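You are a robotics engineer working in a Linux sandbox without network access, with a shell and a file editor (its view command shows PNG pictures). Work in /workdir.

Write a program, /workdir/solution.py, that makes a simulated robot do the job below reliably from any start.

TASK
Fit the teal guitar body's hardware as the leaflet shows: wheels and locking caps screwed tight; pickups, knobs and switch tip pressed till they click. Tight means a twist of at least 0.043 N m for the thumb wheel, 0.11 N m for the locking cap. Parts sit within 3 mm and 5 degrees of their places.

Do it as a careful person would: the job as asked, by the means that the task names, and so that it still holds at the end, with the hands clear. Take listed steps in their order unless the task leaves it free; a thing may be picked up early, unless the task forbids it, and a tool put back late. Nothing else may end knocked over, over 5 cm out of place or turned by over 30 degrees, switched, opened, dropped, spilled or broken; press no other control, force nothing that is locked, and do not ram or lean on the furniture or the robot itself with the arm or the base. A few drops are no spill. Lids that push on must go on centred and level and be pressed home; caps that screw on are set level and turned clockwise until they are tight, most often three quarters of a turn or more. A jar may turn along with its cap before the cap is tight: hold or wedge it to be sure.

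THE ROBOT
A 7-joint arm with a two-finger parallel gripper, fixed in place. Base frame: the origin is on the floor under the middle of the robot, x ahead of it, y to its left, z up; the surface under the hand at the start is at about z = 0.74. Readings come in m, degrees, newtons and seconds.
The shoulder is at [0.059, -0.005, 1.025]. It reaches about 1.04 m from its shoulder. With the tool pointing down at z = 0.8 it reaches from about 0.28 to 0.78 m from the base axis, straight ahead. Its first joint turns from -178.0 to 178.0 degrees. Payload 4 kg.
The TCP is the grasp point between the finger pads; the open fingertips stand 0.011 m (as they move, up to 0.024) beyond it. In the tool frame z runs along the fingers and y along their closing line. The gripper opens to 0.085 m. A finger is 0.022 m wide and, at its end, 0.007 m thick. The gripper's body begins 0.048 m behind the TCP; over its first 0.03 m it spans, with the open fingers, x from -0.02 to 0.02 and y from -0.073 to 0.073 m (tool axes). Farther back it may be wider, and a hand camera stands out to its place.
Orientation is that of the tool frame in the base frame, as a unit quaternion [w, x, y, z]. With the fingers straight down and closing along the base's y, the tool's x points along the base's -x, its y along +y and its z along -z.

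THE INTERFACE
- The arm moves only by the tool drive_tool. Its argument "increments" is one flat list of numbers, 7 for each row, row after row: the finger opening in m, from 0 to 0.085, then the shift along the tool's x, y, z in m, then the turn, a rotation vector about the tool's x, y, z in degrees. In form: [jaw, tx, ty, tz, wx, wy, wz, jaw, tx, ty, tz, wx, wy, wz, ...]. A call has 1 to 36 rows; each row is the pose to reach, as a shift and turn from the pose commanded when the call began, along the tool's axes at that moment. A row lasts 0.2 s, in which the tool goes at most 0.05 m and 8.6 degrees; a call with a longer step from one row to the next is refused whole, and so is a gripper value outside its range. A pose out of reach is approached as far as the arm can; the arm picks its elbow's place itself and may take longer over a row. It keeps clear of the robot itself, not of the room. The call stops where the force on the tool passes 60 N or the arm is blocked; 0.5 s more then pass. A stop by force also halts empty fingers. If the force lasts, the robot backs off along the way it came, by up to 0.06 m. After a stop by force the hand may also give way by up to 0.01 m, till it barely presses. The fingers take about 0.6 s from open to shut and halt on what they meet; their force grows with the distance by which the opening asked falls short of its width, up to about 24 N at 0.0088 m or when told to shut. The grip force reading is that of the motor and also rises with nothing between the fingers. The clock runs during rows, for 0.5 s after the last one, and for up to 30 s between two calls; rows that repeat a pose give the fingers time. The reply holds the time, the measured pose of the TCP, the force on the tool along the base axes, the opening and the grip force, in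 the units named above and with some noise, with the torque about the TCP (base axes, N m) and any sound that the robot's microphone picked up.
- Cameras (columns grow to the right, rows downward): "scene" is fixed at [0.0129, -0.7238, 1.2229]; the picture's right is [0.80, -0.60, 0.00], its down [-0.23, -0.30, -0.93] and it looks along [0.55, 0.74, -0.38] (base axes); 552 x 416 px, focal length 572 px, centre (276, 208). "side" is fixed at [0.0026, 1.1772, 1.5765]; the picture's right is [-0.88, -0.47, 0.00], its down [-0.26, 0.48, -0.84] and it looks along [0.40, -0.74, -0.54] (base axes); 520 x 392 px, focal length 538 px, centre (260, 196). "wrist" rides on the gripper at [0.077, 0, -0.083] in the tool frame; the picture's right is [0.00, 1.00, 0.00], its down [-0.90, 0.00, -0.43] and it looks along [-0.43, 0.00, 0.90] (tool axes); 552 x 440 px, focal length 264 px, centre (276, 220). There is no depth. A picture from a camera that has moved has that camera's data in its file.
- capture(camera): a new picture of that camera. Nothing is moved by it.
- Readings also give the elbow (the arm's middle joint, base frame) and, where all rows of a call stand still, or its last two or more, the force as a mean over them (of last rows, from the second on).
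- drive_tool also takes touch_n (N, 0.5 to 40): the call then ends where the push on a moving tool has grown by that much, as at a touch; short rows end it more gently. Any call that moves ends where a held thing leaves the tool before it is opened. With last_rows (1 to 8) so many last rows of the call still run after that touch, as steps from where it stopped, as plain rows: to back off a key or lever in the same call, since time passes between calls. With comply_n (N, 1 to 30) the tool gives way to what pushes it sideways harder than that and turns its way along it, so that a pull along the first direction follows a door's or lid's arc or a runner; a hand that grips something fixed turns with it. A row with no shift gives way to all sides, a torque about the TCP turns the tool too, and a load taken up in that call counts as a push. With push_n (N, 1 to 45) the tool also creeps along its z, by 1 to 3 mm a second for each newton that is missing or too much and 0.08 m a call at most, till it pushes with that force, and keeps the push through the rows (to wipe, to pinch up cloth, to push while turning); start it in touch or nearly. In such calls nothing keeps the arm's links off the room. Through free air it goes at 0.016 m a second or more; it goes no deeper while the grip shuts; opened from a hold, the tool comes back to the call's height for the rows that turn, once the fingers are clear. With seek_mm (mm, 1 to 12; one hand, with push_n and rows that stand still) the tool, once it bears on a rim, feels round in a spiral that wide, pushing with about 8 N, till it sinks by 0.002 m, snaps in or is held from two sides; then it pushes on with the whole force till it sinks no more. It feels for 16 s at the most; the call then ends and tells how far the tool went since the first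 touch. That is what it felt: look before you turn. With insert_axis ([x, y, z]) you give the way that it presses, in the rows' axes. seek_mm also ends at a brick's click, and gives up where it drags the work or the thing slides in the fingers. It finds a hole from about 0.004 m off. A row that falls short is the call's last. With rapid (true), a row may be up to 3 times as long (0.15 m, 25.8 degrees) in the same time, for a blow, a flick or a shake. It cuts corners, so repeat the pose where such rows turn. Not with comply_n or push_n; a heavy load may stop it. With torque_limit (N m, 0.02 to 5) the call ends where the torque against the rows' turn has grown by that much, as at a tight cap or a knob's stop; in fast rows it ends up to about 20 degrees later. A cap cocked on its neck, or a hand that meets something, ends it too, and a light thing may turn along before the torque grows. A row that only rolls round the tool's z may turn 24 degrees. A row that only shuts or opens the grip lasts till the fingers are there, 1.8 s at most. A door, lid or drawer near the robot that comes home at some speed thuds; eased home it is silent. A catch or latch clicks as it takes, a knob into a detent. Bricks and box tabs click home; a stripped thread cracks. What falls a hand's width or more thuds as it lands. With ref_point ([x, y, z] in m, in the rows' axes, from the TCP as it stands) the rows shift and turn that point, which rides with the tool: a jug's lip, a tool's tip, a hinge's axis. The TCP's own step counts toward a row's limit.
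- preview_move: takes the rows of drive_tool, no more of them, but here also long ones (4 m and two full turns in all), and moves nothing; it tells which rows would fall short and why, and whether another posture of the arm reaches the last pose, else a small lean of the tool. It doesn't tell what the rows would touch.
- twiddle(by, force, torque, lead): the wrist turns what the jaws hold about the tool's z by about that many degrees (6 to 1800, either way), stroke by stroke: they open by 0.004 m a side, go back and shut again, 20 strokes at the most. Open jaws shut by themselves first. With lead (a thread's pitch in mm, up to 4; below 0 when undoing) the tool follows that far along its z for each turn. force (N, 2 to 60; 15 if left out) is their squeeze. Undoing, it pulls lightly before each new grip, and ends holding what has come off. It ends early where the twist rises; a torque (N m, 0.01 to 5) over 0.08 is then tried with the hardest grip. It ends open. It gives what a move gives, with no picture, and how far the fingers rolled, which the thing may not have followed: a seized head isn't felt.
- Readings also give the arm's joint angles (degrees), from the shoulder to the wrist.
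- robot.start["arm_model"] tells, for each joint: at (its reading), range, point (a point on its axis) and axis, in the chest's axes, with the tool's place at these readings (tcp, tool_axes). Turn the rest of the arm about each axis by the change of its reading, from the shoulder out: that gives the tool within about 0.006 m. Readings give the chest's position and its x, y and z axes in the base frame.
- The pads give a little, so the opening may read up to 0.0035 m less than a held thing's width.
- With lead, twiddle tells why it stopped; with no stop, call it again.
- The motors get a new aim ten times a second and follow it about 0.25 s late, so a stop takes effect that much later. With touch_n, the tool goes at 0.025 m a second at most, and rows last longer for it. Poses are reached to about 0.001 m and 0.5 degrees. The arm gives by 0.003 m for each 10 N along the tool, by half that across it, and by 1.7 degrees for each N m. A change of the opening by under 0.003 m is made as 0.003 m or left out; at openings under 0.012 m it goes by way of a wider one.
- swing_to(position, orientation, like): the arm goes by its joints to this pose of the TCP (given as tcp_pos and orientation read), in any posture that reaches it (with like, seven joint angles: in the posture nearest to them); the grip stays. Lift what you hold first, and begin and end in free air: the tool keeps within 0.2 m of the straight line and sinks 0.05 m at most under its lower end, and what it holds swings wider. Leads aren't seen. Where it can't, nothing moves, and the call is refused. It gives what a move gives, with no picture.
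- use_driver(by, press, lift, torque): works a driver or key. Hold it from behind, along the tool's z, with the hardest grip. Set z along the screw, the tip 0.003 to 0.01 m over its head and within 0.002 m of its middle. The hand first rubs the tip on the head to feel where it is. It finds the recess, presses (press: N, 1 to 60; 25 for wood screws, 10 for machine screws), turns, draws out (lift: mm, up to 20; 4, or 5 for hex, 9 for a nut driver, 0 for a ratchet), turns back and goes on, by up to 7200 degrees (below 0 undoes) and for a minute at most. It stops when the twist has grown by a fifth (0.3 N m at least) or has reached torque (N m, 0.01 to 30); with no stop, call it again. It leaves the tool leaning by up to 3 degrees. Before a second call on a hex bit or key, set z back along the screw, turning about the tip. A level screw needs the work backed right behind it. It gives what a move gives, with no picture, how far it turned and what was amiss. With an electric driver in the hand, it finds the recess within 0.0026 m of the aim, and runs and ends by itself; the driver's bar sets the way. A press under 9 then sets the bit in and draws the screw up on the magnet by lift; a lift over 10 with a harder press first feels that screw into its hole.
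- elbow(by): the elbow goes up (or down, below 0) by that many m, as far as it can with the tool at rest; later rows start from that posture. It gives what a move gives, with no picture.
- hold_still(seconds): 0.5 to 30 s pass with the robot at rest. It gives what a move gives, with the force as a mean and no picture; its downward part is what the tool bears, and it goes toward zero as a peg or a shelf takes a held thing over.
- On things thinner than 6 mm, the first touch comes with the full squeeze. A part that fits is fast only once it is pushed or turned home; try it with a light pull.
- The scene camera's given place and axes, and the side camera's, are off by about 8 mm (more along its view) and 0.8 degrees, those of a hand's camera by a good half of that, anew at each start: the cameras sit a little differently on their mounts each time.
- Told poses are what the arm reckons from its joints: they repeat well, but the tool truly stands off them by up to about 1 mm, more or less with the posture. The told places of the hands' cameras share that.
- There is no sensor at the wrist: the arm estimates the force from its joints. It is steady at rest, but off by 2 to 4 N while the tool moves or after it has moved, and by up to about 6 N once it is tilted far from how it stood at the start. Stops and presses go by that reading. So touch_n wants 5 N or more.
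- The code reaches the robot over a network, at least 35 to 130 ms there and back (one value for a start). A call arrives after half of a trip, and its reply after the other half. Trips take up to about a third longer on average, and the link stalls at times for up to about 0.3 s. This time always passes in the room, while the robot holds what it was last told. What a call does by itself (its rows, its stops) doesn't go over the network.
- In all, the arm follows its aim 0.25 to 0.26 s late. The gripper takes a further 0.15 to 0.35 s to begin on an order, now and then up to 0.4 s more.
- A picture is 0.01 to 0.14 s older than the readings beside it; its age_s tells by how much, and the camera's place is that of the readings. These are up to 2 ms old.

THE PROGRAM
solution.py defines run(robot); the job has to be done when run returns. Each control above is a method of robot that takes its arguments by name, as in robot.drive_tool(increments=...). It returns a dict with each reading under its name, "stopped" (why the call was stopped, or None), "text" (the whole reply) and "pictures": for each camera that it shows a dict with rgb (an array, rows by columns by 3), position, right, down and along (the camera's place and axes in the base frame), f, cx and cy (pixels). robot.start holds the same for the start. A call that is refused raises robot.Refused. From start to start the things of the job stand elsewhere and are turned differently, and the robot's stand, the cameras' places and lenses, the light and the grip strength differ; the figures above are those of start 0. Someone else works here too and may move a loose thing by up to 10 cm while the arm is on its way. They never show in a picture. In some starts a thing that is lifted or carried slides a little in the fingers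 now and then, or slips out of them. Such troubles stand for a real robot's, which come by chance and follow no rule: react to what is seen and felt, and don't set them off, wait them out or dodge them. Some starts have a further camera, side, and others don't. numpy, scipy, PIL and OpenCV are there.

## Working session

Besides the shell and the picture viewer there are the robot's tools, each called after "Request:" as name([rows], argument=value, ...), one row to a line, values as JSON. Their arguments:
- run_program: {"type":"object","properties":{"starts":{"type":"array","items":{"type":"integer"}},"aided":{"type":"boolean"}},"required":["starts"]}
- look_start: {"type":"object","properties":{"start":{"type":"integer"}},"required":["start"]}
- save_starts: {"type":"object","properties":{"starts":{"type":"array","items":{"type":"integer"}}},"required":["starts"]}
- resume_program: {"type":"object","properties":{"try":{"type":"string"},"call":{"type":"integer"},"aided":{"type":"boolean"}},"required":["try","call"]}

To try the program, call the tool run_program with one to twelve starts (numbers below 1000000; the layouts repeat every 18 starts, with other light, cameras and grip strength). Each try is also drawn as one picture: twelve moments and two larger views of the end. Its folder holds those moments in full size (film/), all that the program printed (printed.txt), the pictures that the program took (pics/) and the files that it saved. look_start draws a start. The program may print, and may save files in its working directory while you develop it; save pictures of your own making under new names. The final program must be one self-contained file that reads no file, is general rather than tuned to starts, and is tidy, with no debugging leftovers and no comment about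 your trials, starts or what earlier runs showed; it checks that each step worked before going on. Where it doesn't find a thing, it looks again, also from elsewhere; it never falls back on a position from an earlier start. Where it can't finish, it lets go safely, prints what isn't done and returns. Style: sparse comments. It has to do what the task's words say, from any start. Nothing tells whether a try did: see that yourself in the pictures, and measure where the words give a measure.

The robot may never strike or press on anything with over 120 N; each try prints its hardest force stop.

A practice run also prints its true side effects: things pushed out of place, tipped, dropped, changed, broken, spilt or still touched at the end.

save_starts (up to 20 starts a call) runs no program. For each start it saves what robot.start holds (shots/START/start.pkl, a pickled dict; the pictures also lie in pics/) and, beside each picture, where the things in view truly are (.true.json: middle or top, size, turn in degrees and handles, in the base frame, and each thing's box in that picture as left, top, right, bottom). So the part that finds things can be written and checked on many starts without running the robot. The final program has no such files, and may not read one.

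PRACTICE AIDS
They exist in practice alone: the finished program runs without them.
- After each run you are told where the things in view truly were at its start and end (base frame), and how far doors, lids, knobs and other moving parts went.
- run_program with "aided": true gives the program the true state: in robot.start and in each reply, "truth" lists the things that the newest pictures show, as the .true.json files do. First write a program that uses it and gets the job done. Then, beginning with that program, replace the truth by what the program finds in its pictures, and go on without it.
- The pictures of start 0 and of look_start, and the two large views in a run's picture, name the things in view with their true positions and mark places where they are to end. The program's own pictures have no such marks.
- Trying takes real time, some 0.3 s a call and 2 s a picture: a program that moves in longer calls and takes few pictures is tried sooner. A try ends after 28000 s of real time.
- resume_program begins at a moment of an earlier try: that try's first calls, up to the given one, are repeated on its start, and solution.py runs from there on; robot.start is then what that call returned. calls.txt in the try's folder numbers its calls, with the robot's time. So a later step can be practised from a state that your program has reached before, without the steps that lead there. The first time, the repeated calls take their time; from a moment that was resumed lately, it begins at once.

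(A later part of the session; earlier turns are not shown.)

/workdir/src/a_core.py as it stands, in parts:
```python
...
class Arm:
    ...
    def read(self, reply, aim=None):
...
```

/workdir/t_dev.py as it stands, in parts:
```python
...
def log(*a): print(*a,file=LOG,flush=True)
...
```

```bash
cd /workdir; grep -h ' body ' runs/028_*/log.txt | sort | uniq -c | sort -k4 -n | head -30; python3 - <<'E'
import re,glob,collections
C=collections.Counter(); R=collections.defaultdict(list)
for f in sorted(glob.glob('runs/0[12][0-9]_*/log.txt')):
    L=open(f).read()
    for m in re.finditer(r'screw \[(\w+ \w+).*?\n(.*?)height_on \S+ \S+ \S+ -> (\S+)',L,re.S):
        tw=re.findall(r"! twiddle  (\[.*?\]) \S+ (\[.*?\]) \['fingers rolled: ([-\d.]+)'(.*)",m.group(2))
        if not tw: continue
        tot=sum(float(t[2]) for t in tw); last=tw[-1]
        ok='twist at the wrist rose' in last[3]; C[m.group(1),ok]+=1; R[m.group(1)].append((tot,float(last[2])))
        if not ok or float(last[2])>12: print(f[5:20],m.group(1),[(t[2],'rose' in t[3]) for t in tw],m.group(3))
print(C)
import numpy as np
for k,v in R.items(): print(k,np.percentile([a for a,b in v],[0,1,5,25,50,75,95,100]),np.percentile([b for a,b in v],[0,25,50,75,95,100]))
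E
```

```text
      1       body False 0.35 [0. 0. 0.]
      1       body False 0.42 [0. 0. 0.]
      1       body False 0.43 [0. 0. 0.]
      2       body False 0.48 [0. 0. 0.]
      1       body True 0.5 [0.4 0.5 0. ]
      1       body True 0.5 [0.5 0.6 0. ]
      1       body True 0.62 [ 0.2 -0.4 -0. ]
      1       body True 0.65 [0.1 0.1 0. ]
      1       body True 0.67 [-0.2  0.1  0. ]
      1       body True 0.69 [-0. -0.  0.]
      1       body True 0.92 [ 0.5 -2.  -0.1]
011_start29/log thumb wheel [('920.0', False), ('144.0', True)] 0.0027
011_start29/log thumb wheel [('940.0', False), ('120.0', True)] 0.0025
011_start29/log locking cap [('920.0', False), ('144.0', True)] 0.0160
011_start29/log locking cap [('940.0', False), ('144.0', True)] 0.0161
011_start35/log thumb wheel [('920.0', False), ('143.0', True)] 0.0025
011_start35/log thumb wheel [('930.0', False), ('120.0', True)] 0.0028
011_start35/log locking cap [('920.0', False), ('144.0', True)] 0.0158
011_start35/log locking cap [('930.0', False), ('155.0', True)] 0.0162
014_start36/log locking cap [('900.0', False), ('183.0', True), ('25.0', False)] 0.0162
014_start36/log locking cap [('910.0', False), ('159.0', True), ('25.0', False)] 0.0164
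014_start37/log locking cap [('930.0', False), ('171.0', True), ('25.0', False)] 0.0167
014_start38/log locking cap [('890.0', False), ('193.0', True), ('25.0', False)] 0.0160
014_start38/log locking cap [('910.0', False), ('143.0', True), ('25.0', False)] 0.0162
014_start40/log locking cap [('920.0', False), ('144.0', True), ('25.0', False)] 0.0159
014_start40/log locking cap [('930.0', False), ('143.0', True), ('25.0', False)] 0.0161
014_start46/log locking cap [('910.0', False), ('165.0', True), ('25.0', False)] 0.0163
014_start46/log locking cap [('920.0', False), ('143.0', True), ('25.0', False)] 0.0163
014_start52/log thumb wheel [('16.0', True), ('25.0', False)] 0.0051
014_start52/log locking cap [('900.0', False), ('193.0', True), ('25.0', False)] 0.0164
014_start52/log locking cap [('910.0', False), ('163.0', True), ('25.0', False)] 0.0164
017_start56/log locking cap [('890.0', False), ('193.0', True), ('25.0', False)] 0.0162
017_start56/log locking cap [('910.0', False), ('181.0', True), ('25.0', False)] 0.0161
017_start57/log locking cap [('920.0', False), ('143.0', True), ('25.0', False)] 0.0160
017_start59/log locking cap [('930.0', False), ('143.0', True), ('25.0', False)] 0.0164
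017_start59/log locking cap [('940.0', False), ('144.0', True), ('25.0', False)] 0.0162
017_start60/log locking cap [('940.0', False), ('171.0', True), ('25.0', False)] 0.0161
017_start61/log locking cap [('920.0', False), ('153.0', True), ('25.0', False)] 0.0162
017_start61/log locking cap [('930.0', False), ('158.0', True), ('25.0', False)] 0.0163
017_start62/log locking cap [('930.0', False), ('144.0', True), ('25.0', False)] 0.0163
017_start63/log locking cap [('910.0', False), ('154.0', True), ('25.0', False)] 0.0166
017_start63/log locking cap [('930.0', False), ('143.0', True), ('25.0', False)] 0.0165
017_start64/log locking cap [('910.0', False), ('143.0', True), ('25.0', False)] 0.0160
017_start64/log locking cap [('920.0', False), ('143.0', True), ('14.0', True)] 0.0162
017_start68/log locking cap [('910.0', False), ('144.0', True), ('25.0', False)] 0.0161
017_start69/log locking cap [('930.0', False), ('143.0', True), ('25.0', False)] 0.0163
017_start69/log locking cap [('940.0', False), ('143.0', True), ('14.0', True)] 0.0161
018_start139/lo locking cap [('910.0', False), ('181.0', True), ('25.0', False)] 0.0162
018_start139/lo locking cap [('920.0', False), ('144.0', True), ('25.0', False)] 0.0161
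018_start72/log locking cap [('900.0', False), ('193.0', True), ('25.0', False)] 0.0158
018_start72/log locking cap [('910.0', False), ('141.0', True), ('25.0', False)] 0.0159
018_start73/log locking cap [('920.0', False), ('144.0', True), ('25.0', False)] 0.0161
018_start73/log locking cap [('930.0', False), ('144.0', True), ('25.0', False)] 0.0165
018_start74/log locking cap [('890.0', False), ('193.0', True), ('25.0', False)] 0.0162
018_start74/log locking cap [('910.0', False), ('141.0', True), ('25.0', False)] 0.0161
018_start77/log locking cap [('930.0', False), ('144.0', True), ('25.0', False)] 0.0162
018_start79/log locking cap [('920.0', False), ('171.0', True), ('25.0', False)] 0.0157
018_start79/log locking cap [('930.0', False), ('143.0', True), ('25.0', False)] 0.0162
018_start81/log locking cap [('910.0', False), ('141.0', True), ('25.0', False)] 0.0164
018_start81/log locking cap [('930.0', False), ('144.0', True), ('25.0', False)] 0.0164
018_start87/log locking cap [('930.0', False), ('144.0', True), ('25.0', False)] 0.0164
018_start88/log locking cap [('920.0', False), ('136.0', True), ('14.0', True)] 0.0163
018_start89/log locking cap [('920.0', False), ('143.0', True), ('14.0', True)] 0.0162
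018_start89/log locking cap [('930.0', False), ('172.0', True), ('25.0', False)] 0.0165
019_start1804/l locking cap [('920.0', False), ('181.0', True), ('25.0', False)] 0.0164
019_start1804/l locking cap [('930.0', False), ('157.0', True), ('25.0', False)] 0.0163
019_start1806/l locking cap [('930.0', False), ('143.0', True), ('25.0', False)] 0.0164
019_start1806/l locking cap [('940.0', False), ('144.0', True), ('25.0', False)] 0.0161
019_start1808/l locking cap [('930.0', False), ('143.0', True), ('25.0', False)] 0.0165
019_start1810/l locking cap [('920.0', False), ('144.0', True), ('25.0', False)] 0.0165
019_start900001 locking cap [('920.0', False), ('144.0', True), ('25.0', False)] 0.0159
019_start900001 locking cap [('930.0', False), ('143.0', True), ('25.0', False)] 0.0160
019_start900005 locking cap [('930.0', False), ('171.0', True), ('25.0', False)] 0.0160
019_start900005 locking cap [('940.0', False), ('143.0', True), ('25.0', False)] 0.0161
019_start900007 locking cap [('920.0', False), ('144.0', True), ('25.0', False)] 0.0163
019_start900007 locking cap [('930.0', False), ('171.0', True), ('25.0', False)] 0.0164
019_start900012 locking cap [('900.0', False), ('193.0', True), ('25.0', False)] 0.0162
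019_start900012 locking cap [('910.0', False), ('193.0', True), ('25.0', False)] 0.0162
019_start900013 thumb wheel [('910.0', False), ('144.0', True), ('14.0', True)] 0.0027
019_start900013 locking cap [('910.0', False), ('165.0', True), ('25.0', False)] 0.0163
019_start900013 locking cap [('920.0', False), ('193.0', True), ('25.0', False)] 0.0162
020_start201/lo locking cap [('920.0', False), ('143.0', True), ('25.0', False)] 0.0161
020_start201/lo locking cap [('930.0', False), ('171.0', True), ('25.0', False)] 0.0163
020_start206/lo locking cap [('910.0', False), ('144.0', True), ('15.0', True)] 0.0162
020_start208/lo thumb wheel [('910.0', False), ('900.0', False), ('540.0', False)] 0.0093
020_start208/lo thumb wheel [('910.0', False), ('900.0', False), ('900.0', False), ('360.0', False)] 0.0092
020_start208/lo thumb wheel [('910.0', False), ('900.0', False), ('720.0', False)] 0.0093
020_start208/lo thumb wheel [('910.0', False), ('900.0', False), ('720.0', False)] 0.0095
020_start208/lo thumb wheel [('910.0', False), ('900.0', False), ('900.0', False), ('900.0', False)] 0.0098
020_start208/lo thumb wheel [('910.0', False), ('900.0', False), ('900.0', False), ('0.0', False)] 0.0100
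020_start208/lo thumb wheel [('910.0', False), ('900.0', False), ('360.0', False)] 0.0098
020_start208/lo thumb wheel [('910.0', False), ('900.0', False), ('0.0', False)] 0.0099
020_start208/lo thumb wheel [('910.0', False), ('900.0', False), ('180.0', False)] 0.0092
020_start208/lo thumb wheel [('910.0', False), ('900.0', False), ('900.0', False), ('0.0', False)] 0.0091
020_start208/lo thumb wheel [('920.0', False), ('143.0', False)] 0.0020
020_start209/lo locking cap [('920.0', False), ('144.0', True), ('25.0', False)] 0.0160
020_start209/lo locking cap [('940.0', False), ('143.0', True), ('25.0', False)] 0.0163
020_start210/lo locking cap [('900.0', False), ('193.0', True), ('25.0', False)] 0.0159
028_start306/lo locking cap [('900.0', False), ('193.0', True), ('25.0', False)] 0.0164
028_start306/lo locking cap [('910.0', False), ('193.0', True), ('25.0', False)] 0.0162
028_start307/lo locking cap [('920.0', False), ('144.0', True), ('25.0', False)] 0.0162
028_start308/lo locking cap [('910.0', False), ('140.0', True), ('25.0', False)] 0.0160
028_start312/lo locking cap [('930.0', False), ('144.0', True), ('25.0', False)] 0.0162
028_start312/lo locking cap [('940.0', False), ('172.0', True), ('25.0', False)] 0.0162
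028_start313/lo locking cap [('920.0', False), ('144.0', True), ('25.0', False)] 0.0162
028_start313/lo locking cap [('930.0', False), ('153.0', True), ('25.0', False)] 0.0161
028_start314/lo locking cap [('910.0', False), ('141.0', True), ('25.0', False)] 0.0165
028_start314/lo locking cap [('930.0', False), ('144.0', True), ('25.0', False)] 0.0165
028_start316/lo thumb wheel [('814.0', True), ('25.0', False)] 0.0034
028_start318/lo locking cap [('900.0', False), ('181.0', True), ('14.0', True)] 0.0166
028_start319/lo locking cap [('910.0', False), ('144.0', True), ('14.0', True)] 0.0163
028_start321/lo locking cap [('930.0', False), ('144.0', True), ('25.0', False)] 0.0163
028_start321/lo locking cap [('940.0', False), ('150.0', True), ('25.0', False)] 0.0165
028_start322/lo locking cap [('920.0', False), ('144.0', True), ('25.0', False)] 0.0161
Counter({('thumb wheel', True): 136, ('locking cap', False): 74, ('locking cap', True): 47, ('thumb wheel', False): 13})
thumb wheel [   4.     26.44 1045.   1052.   1062.   1066.   2278.   3610.  ] [  0.    2.    2.    2.  143.6 900. ]
locking cap [1055. 1055. 1065. 1081. 1094. 1108. 1126. 1138.] [  0.   2.  25.  25.  25. 155.]
```

```bash
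cd /workdir && ls && wc -l src/*.py && cat src/i_fit.py
```

```text
ba.py
build.py
c50.pkl
cases.txt
dev.py
dr.py
ds.py
ds1.log
e1.py
e2.py
e3.py
e4.py
ed.py
fits.pkl
fk.py
fl.sh
geo1.py
geo2.pkl
geo2.py
geo3.py
geo4.py
geo5.py
ho1.pkl
ho2.pkl
hyp18.pkl
hyp19.pkl
hyp20.pkl
hyp21.pkl
hyp22.pkl
hyp23.pkl
hyp28.pkl
hyp30.pkl
hyp31.pkl
hyp34.pkl
lg.sh
lib0.py
log.txt
miss.pkl
miss.py
mont.py
o1.txt
o2.txt
outline.npy
parts18.pkl
parts19.pkl
parts20.pkl
parts21.pkl
parts22.pkl
parts23.pkl
parts28.pkl
parts30.pkl
parts31.pkl
parts34.pkl
pics
pv.py
res0.pkl
res1.pkl
runs
seat.pkl
seg.sh
seq.pkl
shots
showp.py
sm.py
sol_018_dev.py
solution.py
src
src_018
src_020
src_bak1
src_bak2
start0
t1.py
t10.py
t11.py
t12.py
t13.py
t14.py
t15.py
t16.py
t17.py
t18.py
t19.py
t2.py
t20.py
t21.py
t22.py
t23.py
t3.py
t30.py
t31.py
t32.py
t33.py
t34.py
t35.py
t36.py
t37.py
t38.py
t39.py
t4.py
t40.py
t41.py
t42.py
t43.py
t44.py
t45.py
t46.py
t47.py
t48.py
t49.py
t5.py
t50.py
t51.py
t52.py
t6.py
t7.py
t8.py
t9.py
t_collect.py
t_collect2.py
t_dev.py
t_drop.py
t_exp.py
t_flip.py
t_mech.py
t_res.py
t_tq.py
tab.py
v
  186 src/a_core.py
  247 src/b_body.py
  175 src/c_table.py
   67 src/d_hand.py
  168 src/e_parts.py
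  189 src/f_match.py
  188 src/g_grasp.py
  178 src/h_work.py
  348 src/i_fit.py
 1746 total
# ---------------------------------------------------------------- fitting

class Seat:
    """A part's place on the body. Heights of its underside: on the rim, slipped on, and home (mm)."""

    def __init__(self, kind, x, y, rim, loose, home, twist=None, push=None):
        self.kind, self.shape, self.x, self.y = kind, KINDS[kind][0], x, y
        self.rim, self.loose, self.home = MM * rim, MM * loose, MM * home
        self.twist, self.push = twist, push

    def pose(self, body, height=None):
        height = self.home if height is None else height
        return body.at(self.x, self.y) + (height + self.shape.height / 2) * UP, body.R


# In the leaflet's order.
SEATS = [*(Seat("thumb wheel", -48, y, 20, 4.7, 2.3, twist=0.06) for y in (37, -37)),
         Seat("saddle bridge", -48, 0, 20, 10.5, 10.5),
         Seat("stop tailpiece", -96, 0, 24, 4.2, 4.2),
         *(Seat("locking cap", -96, y, 24, 19.3, 16.2, twist=0.15) for y in (41, -41)),
         Seat("black pickup", 0, 0, 0, -16, -17, push=26),
         Seat("cream pickup", 92, 0, 0, -16, -17, push=26),
         *(Seat("volume knob", x, y, 10, 4.5, 2.8, push=18) for x, y in ((-38, -90), (-70, -130))),
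         *(Seat("tone knob", x, y, 10, 4.5, 2.8, push=18) for x, y in ((-100, -87), (-134, -121))),
         Seat("switch tip", *SWITCH, 18, 14.7, 8.5, push=18)]


def likely_middle(stops):
    """The best guess at a seat's middle, from the places where the part has stopped short on it.

    The lead-in is a cone: the nearer the part is to the middle, the deeper it stops.
    """
    spots, stops = MM * np.moveaxis(np.mgrid[-4:4.1:0.2, -4:4.1:0.2], 0, -1), np.reshape(stops, (-1, 3))
    apart, belief = norm(spots[:, :, None] - stops[:, :2], axis=-1), 0
    prior = (1 + (norm(spots, axis=-1) / 0.0018) ** 2) ** -2.5 * (1 - 0.8 * np.exp(-(apart / 0.0006) ** 2)).prod(-1)
    for slope, weight in ((1, 1), (0.5, 0.2), (0, 0.02)):
        apex = stops[:, 2] - slope * np.minimum(apart, 0.0025)
        misfit = apex - apex.sum(-1, keepdims=True) / max(len(stops), 1)
        belief += weight * prior * ((1 + (misfit / 0.0005) ** 2) ** -2.5).prod(-1)
    return np.r_[spots.reshape(-1, 2)[cv2.GaussianBlur(belief, (0, 0), 2).argmax()], 0]


class Fitter(Bench):
    def __init__(self, robot):
        super().__init__(robot)
        self.last, self.doubted = None, np.zeros(3)

    def forget(self, part):
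        self.parts.remove(part)
        self.last = part.p

    def held_pose(self):
        return self.arm.p + self.arm.R @ self.grasp.offset, self.arm.R @ self.grasp.axes

    def look_in_hand(self):
        """A picture, with how far along the tool's x it shows the held part off its place, and how clearly."""
        view, shape = self.shot(), self.held.shape
        view.hand = self.arm.p, self.arm.R, self.arm.width
        p, R = self.held_pose()
        if shape.round:
            R = self.arm.R * (-1, 1, -1)
        else:
            R = R * np.sign(R[:, 0] @ self.arm.R[:, 1]) ** np.array([1, 1, 0])
        stiffness = (100, 2000, 5000) if shape.round else (2000, 100, 5000)
        q, S = refine([view], shape, p, R, stiffness=stiffness + (300,) * 3)
        return view, (q - p) @ self.arm.R[:, 0], evidence([view], shape, q, S)[0]

    def feel_down(self, p, step=0.002, force=5):
        """Moves to a point until something is touched; returns how far short it ended."""
        self.arm.move(p, step=step, touch_n=force)
        if self.held and self.arm.width < self.grasp.width - 0.005 or "left the tool" in (self.arm.stopped or ""):
            raise Trouble("the part slipped out")
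        return self.arm.p[2] - p[2]

    def pick(self, part, grasp):
        arm = self.arm
        away = unit(UP - grasp.R[2, 1] * grasp.R[:, 1])
        arm.jaw = grasp.jaw
        self.travel(grasp.p + 0.035 * away, grasp.R)
        view = self.shot()
        view.hand, view.scene = (arm.p, arm.R, arm.width), self.heights(part)
        if not still_there([view], part) and norm(part.p - self.doubted) > 0.0015:
            self.doubted = part.p
            self.forget(part)
            return False
        part.tried.append(grasp.R)
        self.go(arm.path([(grasp.p + 0.018 * away, grasp.R)]))
        short = self.feel_down(grasp.p, 0.004, 7)
        if arm.stopped:
            arm.move(arm.p + (0.001 if short < 0.003 else 0.03) * away)
        if short < 0.003:
            arm.grip(0)
            if abs(arm.width - grasp.width) < (0.002 if grasp.straight else 0.005):
                grasp.offset = grasp.offset + (grasp.p - arm.p) @ arm.R * (1, 0, 1)
                self.held, self.grasp = part, grasp
                return True
            arm.grip(grasp.jaw)
            arm.move(arm.aim_p + 0.03 * away)
        self.forget(part)
        return False

    def release(self):
        """Opens the jaws and draws the hand back."""
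        arm, part = self.arm, self.held
        rolled = abs(arm.R[2, 1]) > 0.3
        part.place(*self.held_pose())
        self.held = None
        if rolled:
            arm.move(arm.p + 0.001 * UP)
        arm.grip(arm.width + (0.0045 if rolled else 0.01))
        arm.move(arm.aim_p + 0.03 * (-arm.R[:, 2] if rolled else UP), step=0.004 if rolled else 0.01)

    def put_down(self):
        """Sets the held part down on a free place, upright if the grasp allows it."""
        part, table = self.held, self.table
        busy = (table.odd > 0.04) | (table.clutter > 0) | grown(~table.top, 0.06)
        rest = plan_rest(part.shape, self.grasp, self.heights(), busy, self.arm.p)
        if rest is None:
            raise Trouble("there is no free place to put the part down")
        p, R = rest
        self.travel(p + 0.012 * UP, R)
        self.feel_down(p - 0.005 * UP)
        part.place(*self.held_pose())
        if not part.shape.round and abs(part.R[2, 1]) > 0.9:
            self.lay_over(part)
        self.release()
        self.forget(part)

    def lay_over(self, part):
        """Leans a held bar that stands on its end towards its underside; it turns between the pads."""
        arm, corners = self.arm, part.corners()
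        lever = arm.p + 0.018 * arm.R[:, 2] - corners[corners[:, 2].argmin()]
        hinge = unit(np.cross(part.R[:, 2], UP))
        arm.drive([(arm.p + turn(hinge, a) @ lever - lever - MM * UP, arm.R) for a in range(3, 34, 3)], touch_n=25)

    def drag(self, part):
        """Slides a part out of a tight place under the shut fingertips; False if there is no way."""
        arm, plan = self.arm, plan_drag(part, self.heights(part), grown(~self.table.top, 0.03))
        if plan is None:
            return False
        p, R, shift = plan
        arm.jaw = 0.0
        self.travel(p + 0.012 * UP, R)
        if self.feel_down(p - 0.005 * UP) > MM:
            arm.drive(arm.path([(arm.p + shift, R)], 0.004), push_n=8)
            part.place(part.p + (arm.p - p) * (1, 1, 0), part.R)
        self.forget(part)
        arm.move(arm.p + 0.03 * UP)
        return True

    def fetch(self, kind):
        """Ends holding a part of this kind upright and from above; first stands it up if need be."""
        tried = []
        for _ in range(16):
            if abs(self.arm.joints[2]) > 25:
                self.rise()
            if self.last is not None:
                near, self.last = self.last, None
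                if not self.look_at(near) and not self.loose(kind):
                    self.search(lambda: self.loose(kind), near)
            if not self.loose(kind):
                self.search(lambda: self.loose(kind))
            if not self.loose(kind):
                raise Unfinished(f"no {kind} was found")
            plans = [(part, plan_grasp(part, self.heights(part), tried)) for part in self.loose(kind)]
            part, grasp = max(plans, key=lambda plan: (plan[1].straight if plan[1] else -1, plan[0].score))
            if (not grasp or len(tried) > 2) and self.drag(part):
                tried = []
            elif not grasp:
                raise Unfinished(f"the {kind} cannot be gripped")
            elif not self.pick(part, grasp):
                tried += part.tried
            elif grasp.straight:
                return
            else:
                self.put_down()
                tried = []
        raise Unfinished(f"the {kind} could not be picked up")

    def hand_over(self, seat, height, offset):
        """The tool pose that has the part over its seat, turned so that the hand has room."""
        p, R = seat.pose(self.body, height)
        heights, hand = cv2.dilate(self.heights(), disc(0.003)), hand_points(seat.shape.width + 0.012)
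        low = seat.pose(self.body)[0] + offset[2] * UP
        yaws = azimuth(p) + np.arange(-90, 91, 15) if seat.shape.round else heading(R[:, 0]) + np.array([-90, 90])
        yaw = min(yaws, key=lambda yaw: abs(wrap(yaw - azimuth(p))) / 1e5
                  - min(clearance(heights, low, tool_axes(yaw), hand), 0) * seat.shape.round)
        return p - tool_axes(yaw) @ offset, tool_axes(yaw)

    def set_on(self, seat):
        """Carries the held part to its seat and feels it on; False if it had to be put down again."""
        arm, grasp = self.arm, self.grasp
        _, before, clear = self.look_in_hand()
        self.travel(*self.hand_over(seat, seat.rim + 0.012, grasp.offset))
        view, after, still = self.look_in_hand()
        if abs(arm.width - grasp.width) > 0.002 or abs(after - before) > 0.0013 or still < min(0.75 * clear, 0.55):
            self.put_down()
            return False
        self.held.place(*self.held_pose())
        if not self.measure_body([view], (6, 3, 2, 2)):
            self.put_down()
            self.search()
            return False
        grasp.offset = grasp.offset + ((before + after) / 4, 0, 0)
        rim, R = self.hand_over(seat, seat.rim, grasp.offset)
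        arm.clicked, stops = False, []
        for _ in range(24):
            aim = rim + likely_middle(stops)
            self.go(arm.path([(aim + 0.003 * UP, R)]))
            self.feel_down(aim + (seat.loose - seat.rim - 0.003) * UP, force=10 if seat.shape.round else 5)
            if arm.p[2] < rim[2] - min(0.005, 0.55 * (seat.rim - seat.loose)):
                return True
            stops.append(arm.p - rim)
            self.go(arm.path([(arm.p + 0.003 * UP, R)]))
        self.put_down()
        return False

    def press(self, force):
        for force in (force, force + 5):
            for _ in range(2):
                if not self.arm.clicked:
                    self.arm.drive([(self.arm.aim_p, self.arm.aim_R)] * 5, push_n=force)
        return self.arm.clicked

    def press_on_top(self, seat, height):
        """Presses a part that is on its seat with the shut fingertips."""
        arm = self.arm
        top, R = self.hand_over(seat, height, (tip_length(0) + seat.shape.height / 2) * UP)
        arm.jaw, arm.clicked = 0.0, False
        self.travel(top + 0.012 * UP, R)
        self.feel_down(top - 0.004 * UP)
        self.press(seat.push + 10)
        arm.move(arm.p + 0.03 * UP)
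        return True

    def screw(self, seat, height):
        """Turns a part that is on its thread until it is tight."""
        arm, shape = self.arm, seat.shape
        p, R = self.hand_over(seat, height, (tip_length(shape.width) + shape.grip[0]) * UP)
        arm.jaw = shape.width + 0.01
        if norm(p - arm.p) > 0.02:
            self.travel(p + 0.02 * UP, R)
        self.go(arm.path([(np.r_[p[:2], arm.aim_p[2]], R)]))
        self.feel_down(p, 0.004, 7)
        for _ in range(4):
            text = arm.read(self.robot.twiddle(by=1200, force=15, torque=seat.twist, lead=0.8))["text"]
            if "stopped" in text:
                break
        tight = "twist at the wrist rose" in text
        if tight:
            arm.read(self.robot.twiddle(by=25, force=15, torque=1.5 * seat.twist, lead=0.8))
        arm.grip(shape.width + 0.012)
        arm.move(arm.p + 0.035 * UP)
        unwound = arm.joints[6]
        arm.drive([(arm.aim_p, turn(UP, -a) @ arm.aim_R) for a in np.linspace(0, unwound, 11)[1:]])
        return tight

    def height_on(self, seat):
        """The height at which a part sits level on its seat, or None if none does."""
        shape = seat.shape
        for twist in (0, 45):
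            views = self.close_ups(seat.pose(self.body)[0], shape.reach, twist)
            if not self.measure_body(views, (5, 3, 2), hidden=[Part(seat.kind, *seat.pose(self.body))]):
                self.search()
                continue
            for view in views:
                view.scene = cv2.erode(self.heights(), disc(0.003))
            fits = [refine(views, shape, *seat.pose(self.body, height))
                    for height in np.arange(seat.home, seat.loose + 0.004, 0.003)]
            p, R = max(fits, key=lambda fit: evidence(views, shape, *fit)[0])
            off = p - seat.pose(self.body)[0]
            if norm(off[:2]) < 0.002 and angle_between(R[:, 2], UP) < 5 and evidence(views, shape, p, R)[0] > 0.48:
                return seat.home + off[2]
        return None

    def install(self, seat):
        """Brings a part to its seat and fastens it; returns whether it was felt to be fast."""
        arm = self.arm
        for _ in range(8):
            self.fetch(seat.kind)
            if self.set_on(seat):
                break
        else:
            raise Unfinished(f"the {seat.kind} would not go on")
        part, clicked = self.held, self.press(seat.push) if seat.push else True
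        if seat.twist:
            self.held = None
            arm.grip(arm.width + 0.01)
        else:
            self.release()
        self.parts.remove(part)
        return self.screw(seat, seat.loose) if seat.twist else clicked

    def fit(self, seat):
        """Works on a seat until its part has been felt to be fast and is seen to be home."""
        height, unsure = None, False
        for _ in range(14):
            try:
                if unsure:
                    fast = not (seat.twist or seat.push)
                elif height is None:
                    fast = self.install(seat)
                else:
                    fast = self.screw(seat, height) if seat.twist else self.press_on_top(seat, height)
                height, unsure = self.height_on(seat), False
            except (Trouble, self.robot.Refused):
                # What is let fall near its seat may land on it.
                height, unsure = None, unsure or norm((self.arm.p - seat.pose(self.body)[0])[:2]) < 0.06
                self.recover()
                continue
            home = height is not None and abs(height - seat.home) < 0.0018
            if home and fast:
                self.parts.append(Part(seat.kind, *seat.pose(self.body)))
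                self.parts[-1].seat, self.last = seat, None
                return
            if height is None or not (seat.twist or seat.push):
                height, self.last = None, seat.pose(self.body)[0] if self.last is None else self.last
        raise Unfinished(f"the {seat.kind} would not go home")

    def recover(self):
        """After a stop or a drop: sets down what is still held, and gets the hand clear."""
        arm, part = self.arm, self.held
        if part and arm.width > self.grasp.width - 0.005 and "left the tool" not in (arm.stopped or ""):
            arm.move(arm.p + 0.02 * UP)
            try:
                return self.put_down()
            except Trouble:
                arm.move(np.r_[arm.p[:2], TABLE], step=0.005, touch_n=5)
        if self.held:
            part.place(*self.held_pose())
            part.p[2] = read_map(self.heights(), part.p) + 0.007
            self.held = None
            arm.grip(self.grasp.width + 0.01)
            self.forget(part)
        arm.move(arm.p + 0.04 * UP)


def run(robot):
    fitter, left = Fitter(robot), list(SEATS)
    try:
        fitter.search(lambda: all(len(fitter.loose(kind)) >= count for kind, (_, _, count) in KINDS.items()))
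        while left:
            fitter.fit(left[0])
            left.pop(0)
    except Exception as trouble:
        print(f"Stopped: {trouble}. Not fitted: {', '.join(seat.kind for seat in left)}.")
        fitter.recover()
    fitter.rise()
```

```bash
cd /workdir && cat src/h_work.py && cat src/a_core.py
```

```text
# ---------------------------------------------------------------- looking and travelling

class Bench:
    """What is known of the work place, and how to get about in it."""

    def __init__(self, robot):
        self.robot, self.arm = robot, Arm(robot)
        self.mount = np.zeros(6)
        self.body = self.table = self.held = self.grasp = None
        self.parts, self.empty, self.surveys, self.measured = [], [], 0, False

    def heights(self, without=None):
        heights = self.table.heights(self.body)
        for part in self.parts:
            if part is not without and part is not self.held:
                part.stamp(heights)
        return heights

    def travel(self, p, R):
        """Goes to a pose, keeping just above whatever lies on the way."""
        arm, (points, margins) = self.arm, hand_points(self.arm.jaw if self.held is None else self.arm.width)
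        heights, gap = np.maximum(self.heights(), TABLE + 0.055), 0.012
        if self.held:
            load = self.held.shape.P @ self.grasp.axes.T + self.grasp.offset
            points, margins = np.vstack([points, load]), np.r_[margins, np.zeros(len(load))]
            heights, gap = np.maximum(self.heights(), TABLE + BODY_HEIGHT), 0.008
        heights, start = cv2.dilate(heights, disc(0.012)), (arm.aim_p, arm.aim_R)
        ends = np.array([start[0], p]) - SHOULDER
        stops = np.linspace(*[(heading(e), norm(e[:2]), e[2]) for e in ends],
                            2 + int(abs(heading(ends[0]) - heading(ends[1])) / 35))
        routes = []
        for limit in (None, 0.6, 0.45):
            via = [(SHOULDER + bearing(b) * np.clip(r, 0.36, limit or 0.7) + z * UP, tool_axes(b)) for b, r, z in stops]
            poses = [start] + arm.path([*(via if limit else via[1:-1]), (p, R)], 0.02)
            need = np.array([q[2] + max(gap - clearance(heights, q, S, (points, margins)), 0) for q, S in poses])
            apart = np.abs(np.arange(len(poses))[:, None] - np.arange(len(poses)))
            z = (need - 0.015 * np.maximum(apart - 1, 0)).max(1)
            poses = [(np.r_[q[:2], height], S) for (q, S), height in zip(poses, z)]
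            misses = sum(posture(q, S) is None for q, S in poses[1:])
            routes.append((misses + z.max() / 0.05 + len(poses) / 10, len(routes), poses))
        poses = min(routes)[2]
        step = 0.02 if self.held else 0.04
        self.go(arm.path([poses[0], *poses[1::1 if self.held else 2], poses[-1], (p, R)], step))

    def go(self, poses):
        self.arm.drive(poses)
        if self.arm.stopped:
            raise Trouble(self.arm.stopped.split(";")[0])

    def shot(self):
        self.arm.move()
        return View(self.arm.picture(), self.mount)

    def rise(self):
        """Lifts the empty hand, and brings the arm back to its usual posture."""
        arm = self.arm
        arm.move(np.r_[arm.aim_p[:2], max(arm.aim_p[2], 1.0)], jaw=0.085)
        side = np.clip(azimuth(arm.p), -50, 50)
        try:
            arm.swing(SHOULDER + 0.38 * bearing(side), tool_axes(side))
        except self.robot.Refused:
            arm.move(SHOULDER + 0.38 * bearing(side), tool_axes(side))

    def map_table(self):
        """Looks over the whole table, each time from other places."""
        arm, views = self.arm, []
        self.rise()
        shift, self.surveys = (0, 7, -7, 3, -3)[self.surveys % 5], self.surveys + 1
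        sweep = np.linspace(55, -55, 6) * np.sign(azimuth(arm.p) or 1)
        for k, (radius, tilt) in enumerate(((0.38, 10), (0.53, 20), (0.66, 33))):
            for side in sweep * (-1) ** k + shift:
                arm.move(*camera_pose(SHOULDER + radius * bearing(side) + 0.085 * UP, side, tilt))
                views.append(self.shot())
        arm.move(SHOULDER + 0.45 * bearing(side), tool_axes(side))
        body = find_body(views)
        if body:
            body.fit(views, (12, 8, 5, 3, 2), self.mount.copy())
        if not body or body.align(views) < 0.4:
            raise Trouble("the guitar body was not found")
        self.table = Table(views, body)
        if not self.measured or norm(body.p - self.body.p) > 0.004 or np.trace(body.R.T @ self.body.R) < 2.999:
            self.body, self.measured = body, False
            self.calibrate()

    def calibrate(self):
        """Measures the body from all round, the first time together with the camera's mount."""
        for part in self.parts:
            if part.seat:
                part.place(*part.seat.pose(self.body))
        middle, views = self.body.p - (0.02, 0, 0), []
        heights, hand = self.heights(), hand_points(0.085)
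        for yaw, tilt, z in ((-115, 0, 0.18), (-90, 30, 0.12), (-40, 0, 0.18), (0, 0, 0.08),
                             (40, 0, 0.18), (90, 30, 0.12), (115, 0, 0.18)):
            p, R = middle + z * UP, tool_axes(azimuth(middle) + yaw, tilt)
            if posture(p, R) and clearance(heights, p, R, hand) > 0.015:
                self.travel(p, R)
                views.append(self.shot())
        mount = self.mount.copy()
        if len(views) < 3 or not self.measure_body(views, (12, 8, 5, 3, 2, 2), None if mount.any() else mount):
            raise Trouble("the guitar body could not be measured")
        self.mount, self.measured = mount, True

    def measure_body(self, views, reaches, mount=None, hidden=()):
        scene = np.zeros(GRID.shape[:2], np.float32)
        for part in (*self.parts, *hidden):
            part.stamp(scene)
        for view in views:
            view.scene = cv2.dilate(scene, disc(0.003))
        body = Body(self.body.p, self.body.R)
        body.fit(views, reaches, mount)
        if body.align(views) < 0.5:
            return False
        self.body = body
        return True

    def close_ups(self, target, size=0.03, twist=0):
        poses = viewpoints(target, self.heights(), size, twist)
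        poses.sort(key=lambda pose: wrap(heading(pose[1][:, 0]) - azimuth(target)))
        if wrap(heading(self.arm.R[:, 0]) - azimuth(self.arm.p)) > 0:
            poses.reverse()
        views = []
        for p, R in poses:
            self.arm.jaw = 0.085
            self.travel(p, R)
            views.append(self.shot())
        return views

    def look_at(self, target, lenience=0.0):
        """Adds the parts that lie at a place to those known; in doubt it looks from more sides."""
        views, found = [], []
        for twist in (0, 45):
            views += self.close_ups(target, twist=twist)
            again, ground = len(views) < 3, self.table.heights(self.body)
            if read_map(ground, target) > TABLE + 0.02:
                self.body.align(views)
            for part in recognise(views, target, ground, self.heights(), self.parts) if len(views) > 1 else []:
                margin = part.score - part.shape.sure
                if not twist and (len(views) < 3 or margin < 0.08 or not part.upright):
                    target, again = target if again else part.p, True
                elif margin > -lenience * self.lacks(part.kind):
                    if part.upright:
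                        part.level()
                    self.parts = [other for other in self.parts if not other.overlaps(part)] + [part]
                    found.append(part)
            if not again:
                break
        return found

    def lacks(self, kind):
        return sum(part.kind == kind for part in self.parts) < KINDS[kind][2]

    def loose(self, kind):
        return [part for part in self.parts if part.kind == kind and not part.seat]

    def search(self, done=lambda: True, near=None):
        """Maps the table and looks closely at what stands out, until a condition holds."""
        for patience, thorough in ((6, False), (8, False), (14, False), (50, True)):
            before = self.table
            if thorough:
                self.empty = []
            try:
                self.map_table()
                for blob in self.table.blobs(before, near):
                    if done() or not patience:
                        break
                    if (all(part.distance(blob) > 0.008 for part in self.parts if part.seat or not thorough)
                            and all(norm(blob - place) > 0.012 for place in self.empty)):
                        self.empty.append(blob)
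                        if self.look_at(blob, 0.05 * thorough):
                            self.empty.pop()
                        else:
                            patience -= 1
            except Trouble:
                continue
            if done():
                return
        if not self.measured:
            raise Unfinished("the guitar body was not found")
"""Fits the guitar's hardware in the leaflet's order, seeing with the wrist camera.

Lengths are in metres unless they are multiplied by MM; angles are in degrees.
"""
from functools import reduce
from itertools import product

import cv2
import numpy as np
from numpy.lib.stride_tricks import sliding_window_view
from numpy.linalg import norm
from scipy import ndimage
from scipy.interpolate import CubicSpline
from scipy.spatial import ConvexHull
from scipy.spatial.transform import Rotation

MM = 0.001
UP = np.array([0.0, 0.0, 1.0])
TABLE = 0.74
CRUISE = 0.87
SHOULDER = np.array([0.06, 0.0, 1.025])
UPPER_ARM, FOREARM, HAND = 0.4208, 0.3143, 0.3095
CAMERA = np.array([0.077, 0.0, -0.083])


class Trouble(Exception):
    """A step did not work, and may be tried again."""


class Unfinished(Exception):
    """The job cannot go on."""


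# ---------------------------------------------------------------- geometry

def unit(v):
    return v / np.maximum(norm(v, axis=-1, keepdims=True), 1e-12)


def turn(axis, angle):
    return Rotation.from_rotvec(np.asarray(axis, float) * np.radians(angle)).as_matrix()


def spin(vector):
    return cv2.Rodrigues(np.asarray(vector, float))[0]


def rotvec(R):
    return Rotation.from_matrix(R).as_rotvec()


def angle_between(a, b):
    return float(np.degrees(np.arccos(np.clip(unit(a) @ unit(b), -1, 1))))


def wrap(angle, period=360):
    return (angle + period / 2) % period - period / 2


def heading(v):
    return float(np.degrees(np.arctan2(v[1], v[0])))


def bearing(angle):
    return np.array([np.cos(np.radians(angle)), np.sin(np.radians(angle)), 0.0])


def azimuth(p):
    return heading(np.asarray(p)[:2] - SHOULDER[:2])


def tool_axes(yaw, tilt=0.0):
    """Fingers down with the camera towards yaw; a tilt swings the fingers that way."""
    return turn(UP, yaw) @ turn([0, -1, 0], tilt) @ np.diag([1.0, -1.0, -1.0])


def tip_length(jaw):
    """How far the fingertips stand beyond the TCP at an opening."""
    return float(np.interp(jaw, [0, 0.012, 0.025, 0.04, 0.06, 0.085],
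                           [0.024, 0.0243, 0.0239, 0.0222, 0.0186, 0.011]))


def posture(p, R):
    """Joint angles for a pose with the elbow up, or None if it is out of easy reach."""
    wrist = p - HAND * R[:, 2] - SHOULDER
    d = norm(wrist)
    if not 0.29 < d < 0.722 or wrist[0] < 0.1:
        return None
    j1 = heading(wrist)
    j4 = np.degrees(np.arccos((d * d - UPPER_ARM ** 2 - FOREARM ** 2) / (2 * UPPER_ARM * FOREARM)))
    j2 = angle_between(wrist, UP) - np.degrees(np.arcsin(FOREARM * np.sin(np.radians(j4)) / d))
    M = (turn(UP, j1) @ turn([0, 1, 0], j2 + j4)).T @ R @ np.diag([-1.0, -1.0, 1.0])
    j6 = np.degrees(np.arccos(np.clip(M[2, 2], -1, 1)))
    j5, j7 = -heading(M[:2, 2]), -heading([-M[2, 0], M[2, 1]])
    if not 14 < j6 < 112 or abs(j5) > 125 or abs(j7) > 150:
        return None
    return [j1, j2, 0.0, j4, j5, j6, j7]


# ---------------------------------------------------------------- the arm

class Arm:
    """Moves the tool to poses in the base frame and keeps the last readings."""

    def __init__(self, robot):
        self.robot = robot
        self.jaw, self.clicked = 0.085, False
        self.read(robot.start)

    def read(self, reply, aim=None):
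        self.reply = reply
        w, x, y, z = reply["orientation"]
        self.p = np.array(reply["tcp_pos"], float)
        self.R = Rotation.from_quat([x, y, z, w]).as_matrix()
        self.width = reply["grip_width"]
        self.joints = reply["joint angles"]
        self.stopped = reply["stopped"]
        self.clicked |= any(line.startswith("heard") and ("snap" in line or "click" in line)
                            for line in reply["text"].splitlines())
        # Rows count from the commanded pose, which the readings only scatter around.
        if aim is None or self.stopped or norm(aim[0] - self.p) > 2.5 * MM:
            self.aim_p, self.aim_R = self.p, self.R
        else:
            self.aim_p = aim[0] + 0.2 * (self.p - aim[0])
            self.aim_R = aim[1] @ spin(0.2 * rotvec(aim[1].T @ self.R))
        return reply

    def row(self, p, R, jaw):
        shift = self.aim_R.T @ (p - self.aim_p)
        return [float(v) for v in (jaw, *shift, *np.degrees(rotvec(self.aim_R.T @ R)))]

    def drive(self, poses, **options):
        for k in range(0, len(poses), 36):
            rows = [v for p, R in poses[k:k + 36] for v in self.row(p, R, self.jaw)]
            reply = self.robot.drive_tool(increments=rows, **options)
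            self.read(reply, None if "push_n" in options else poses[k:k + 36][-1])
            if self.stopped:
                break
        return self.reply

    def path(self, goals, step=0.04, swing=8.0, start=None):
        poses, (p0, R0) = [], start or (self.aim_p, self.aim_R)
        for p, R in goals:
            p = np.asarray(p, float)
            n = max(norm(p - p0) / step, np.degrees(norm(rotvec(R0.T @ R))) / swing, 1)
            poses += between(p0, R0, p, R, int(np.ceil(n)))
            p0, R0 = p, R
        return poses

    def move(self, p=None, R=None, jaw=None, step=0.04, **options):
        if jaw is not None:
            self.jaw = float(np.clip(jaw, 0, 0.085))
        goal = (self.aim_p if p is None else p, self.aim_R if R is None else R)
        return self.drive(self.path([goal], step), **options)

    def grip(self, jaw):
        self.jaw = float(np.clip(jaw, 0, 0.085))
        return self.drive([(self.aim_p, self.aim_R)] * 3)

    def swing(self, p, R):
        x, y, z, w = Rotation.from_matrix(R).as_quat().tolist()
        self.read(self.robot.swing_to(position=[float(v) for v in p], orientation=[w, x, y, z],
                                      like=[float(v) for v in posture(p, R)]))

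    def picture(self):
        return self.robot.capture(camera="wrist")["pictures"]["wrist"]


def between(p0, R0, p1, R1, n):
    """Poses from one to another; the turn about the vertical keeps the camera off the robot's side."""
    def split(p, R):
        lean = np.cross(-UP, R[:, 2])
        lean = unit(lean) * np.arctan2(norm(lean), -R[2, 2])
        return lean, azimuth(p) + wrap(heading((spin(-lean) @ R)[:, 0]) - azimuth(p))

    (lean0, yaw0), (lean1, yaw1) = split(p0, R0), split(p1, R1)
    if abs(wrap(yaw1 - yaw0)) < 30:
        yaw1 = yaw0 + wrap(yaw1 - yaw0)
    n = max(n, int(np.ceil((abs(yaw1 - yaw0) + np.degrees(norm(lean1 - lean0))) / 8.3)))
    return [(p0 + t * (p1 - p0), spin(lean0 + t * (lean1 - lean0)) @ tool_axes(yaw0 + t * (yaw1 - yaw0)))
            for t in np.arange(1, n + 1) / n]


def camera_pose(eye, yaw, tilt):
    R = tool_axes(yaw, tilt)
    return np.asarray(eye, float) - R @ CAMERA, R
```

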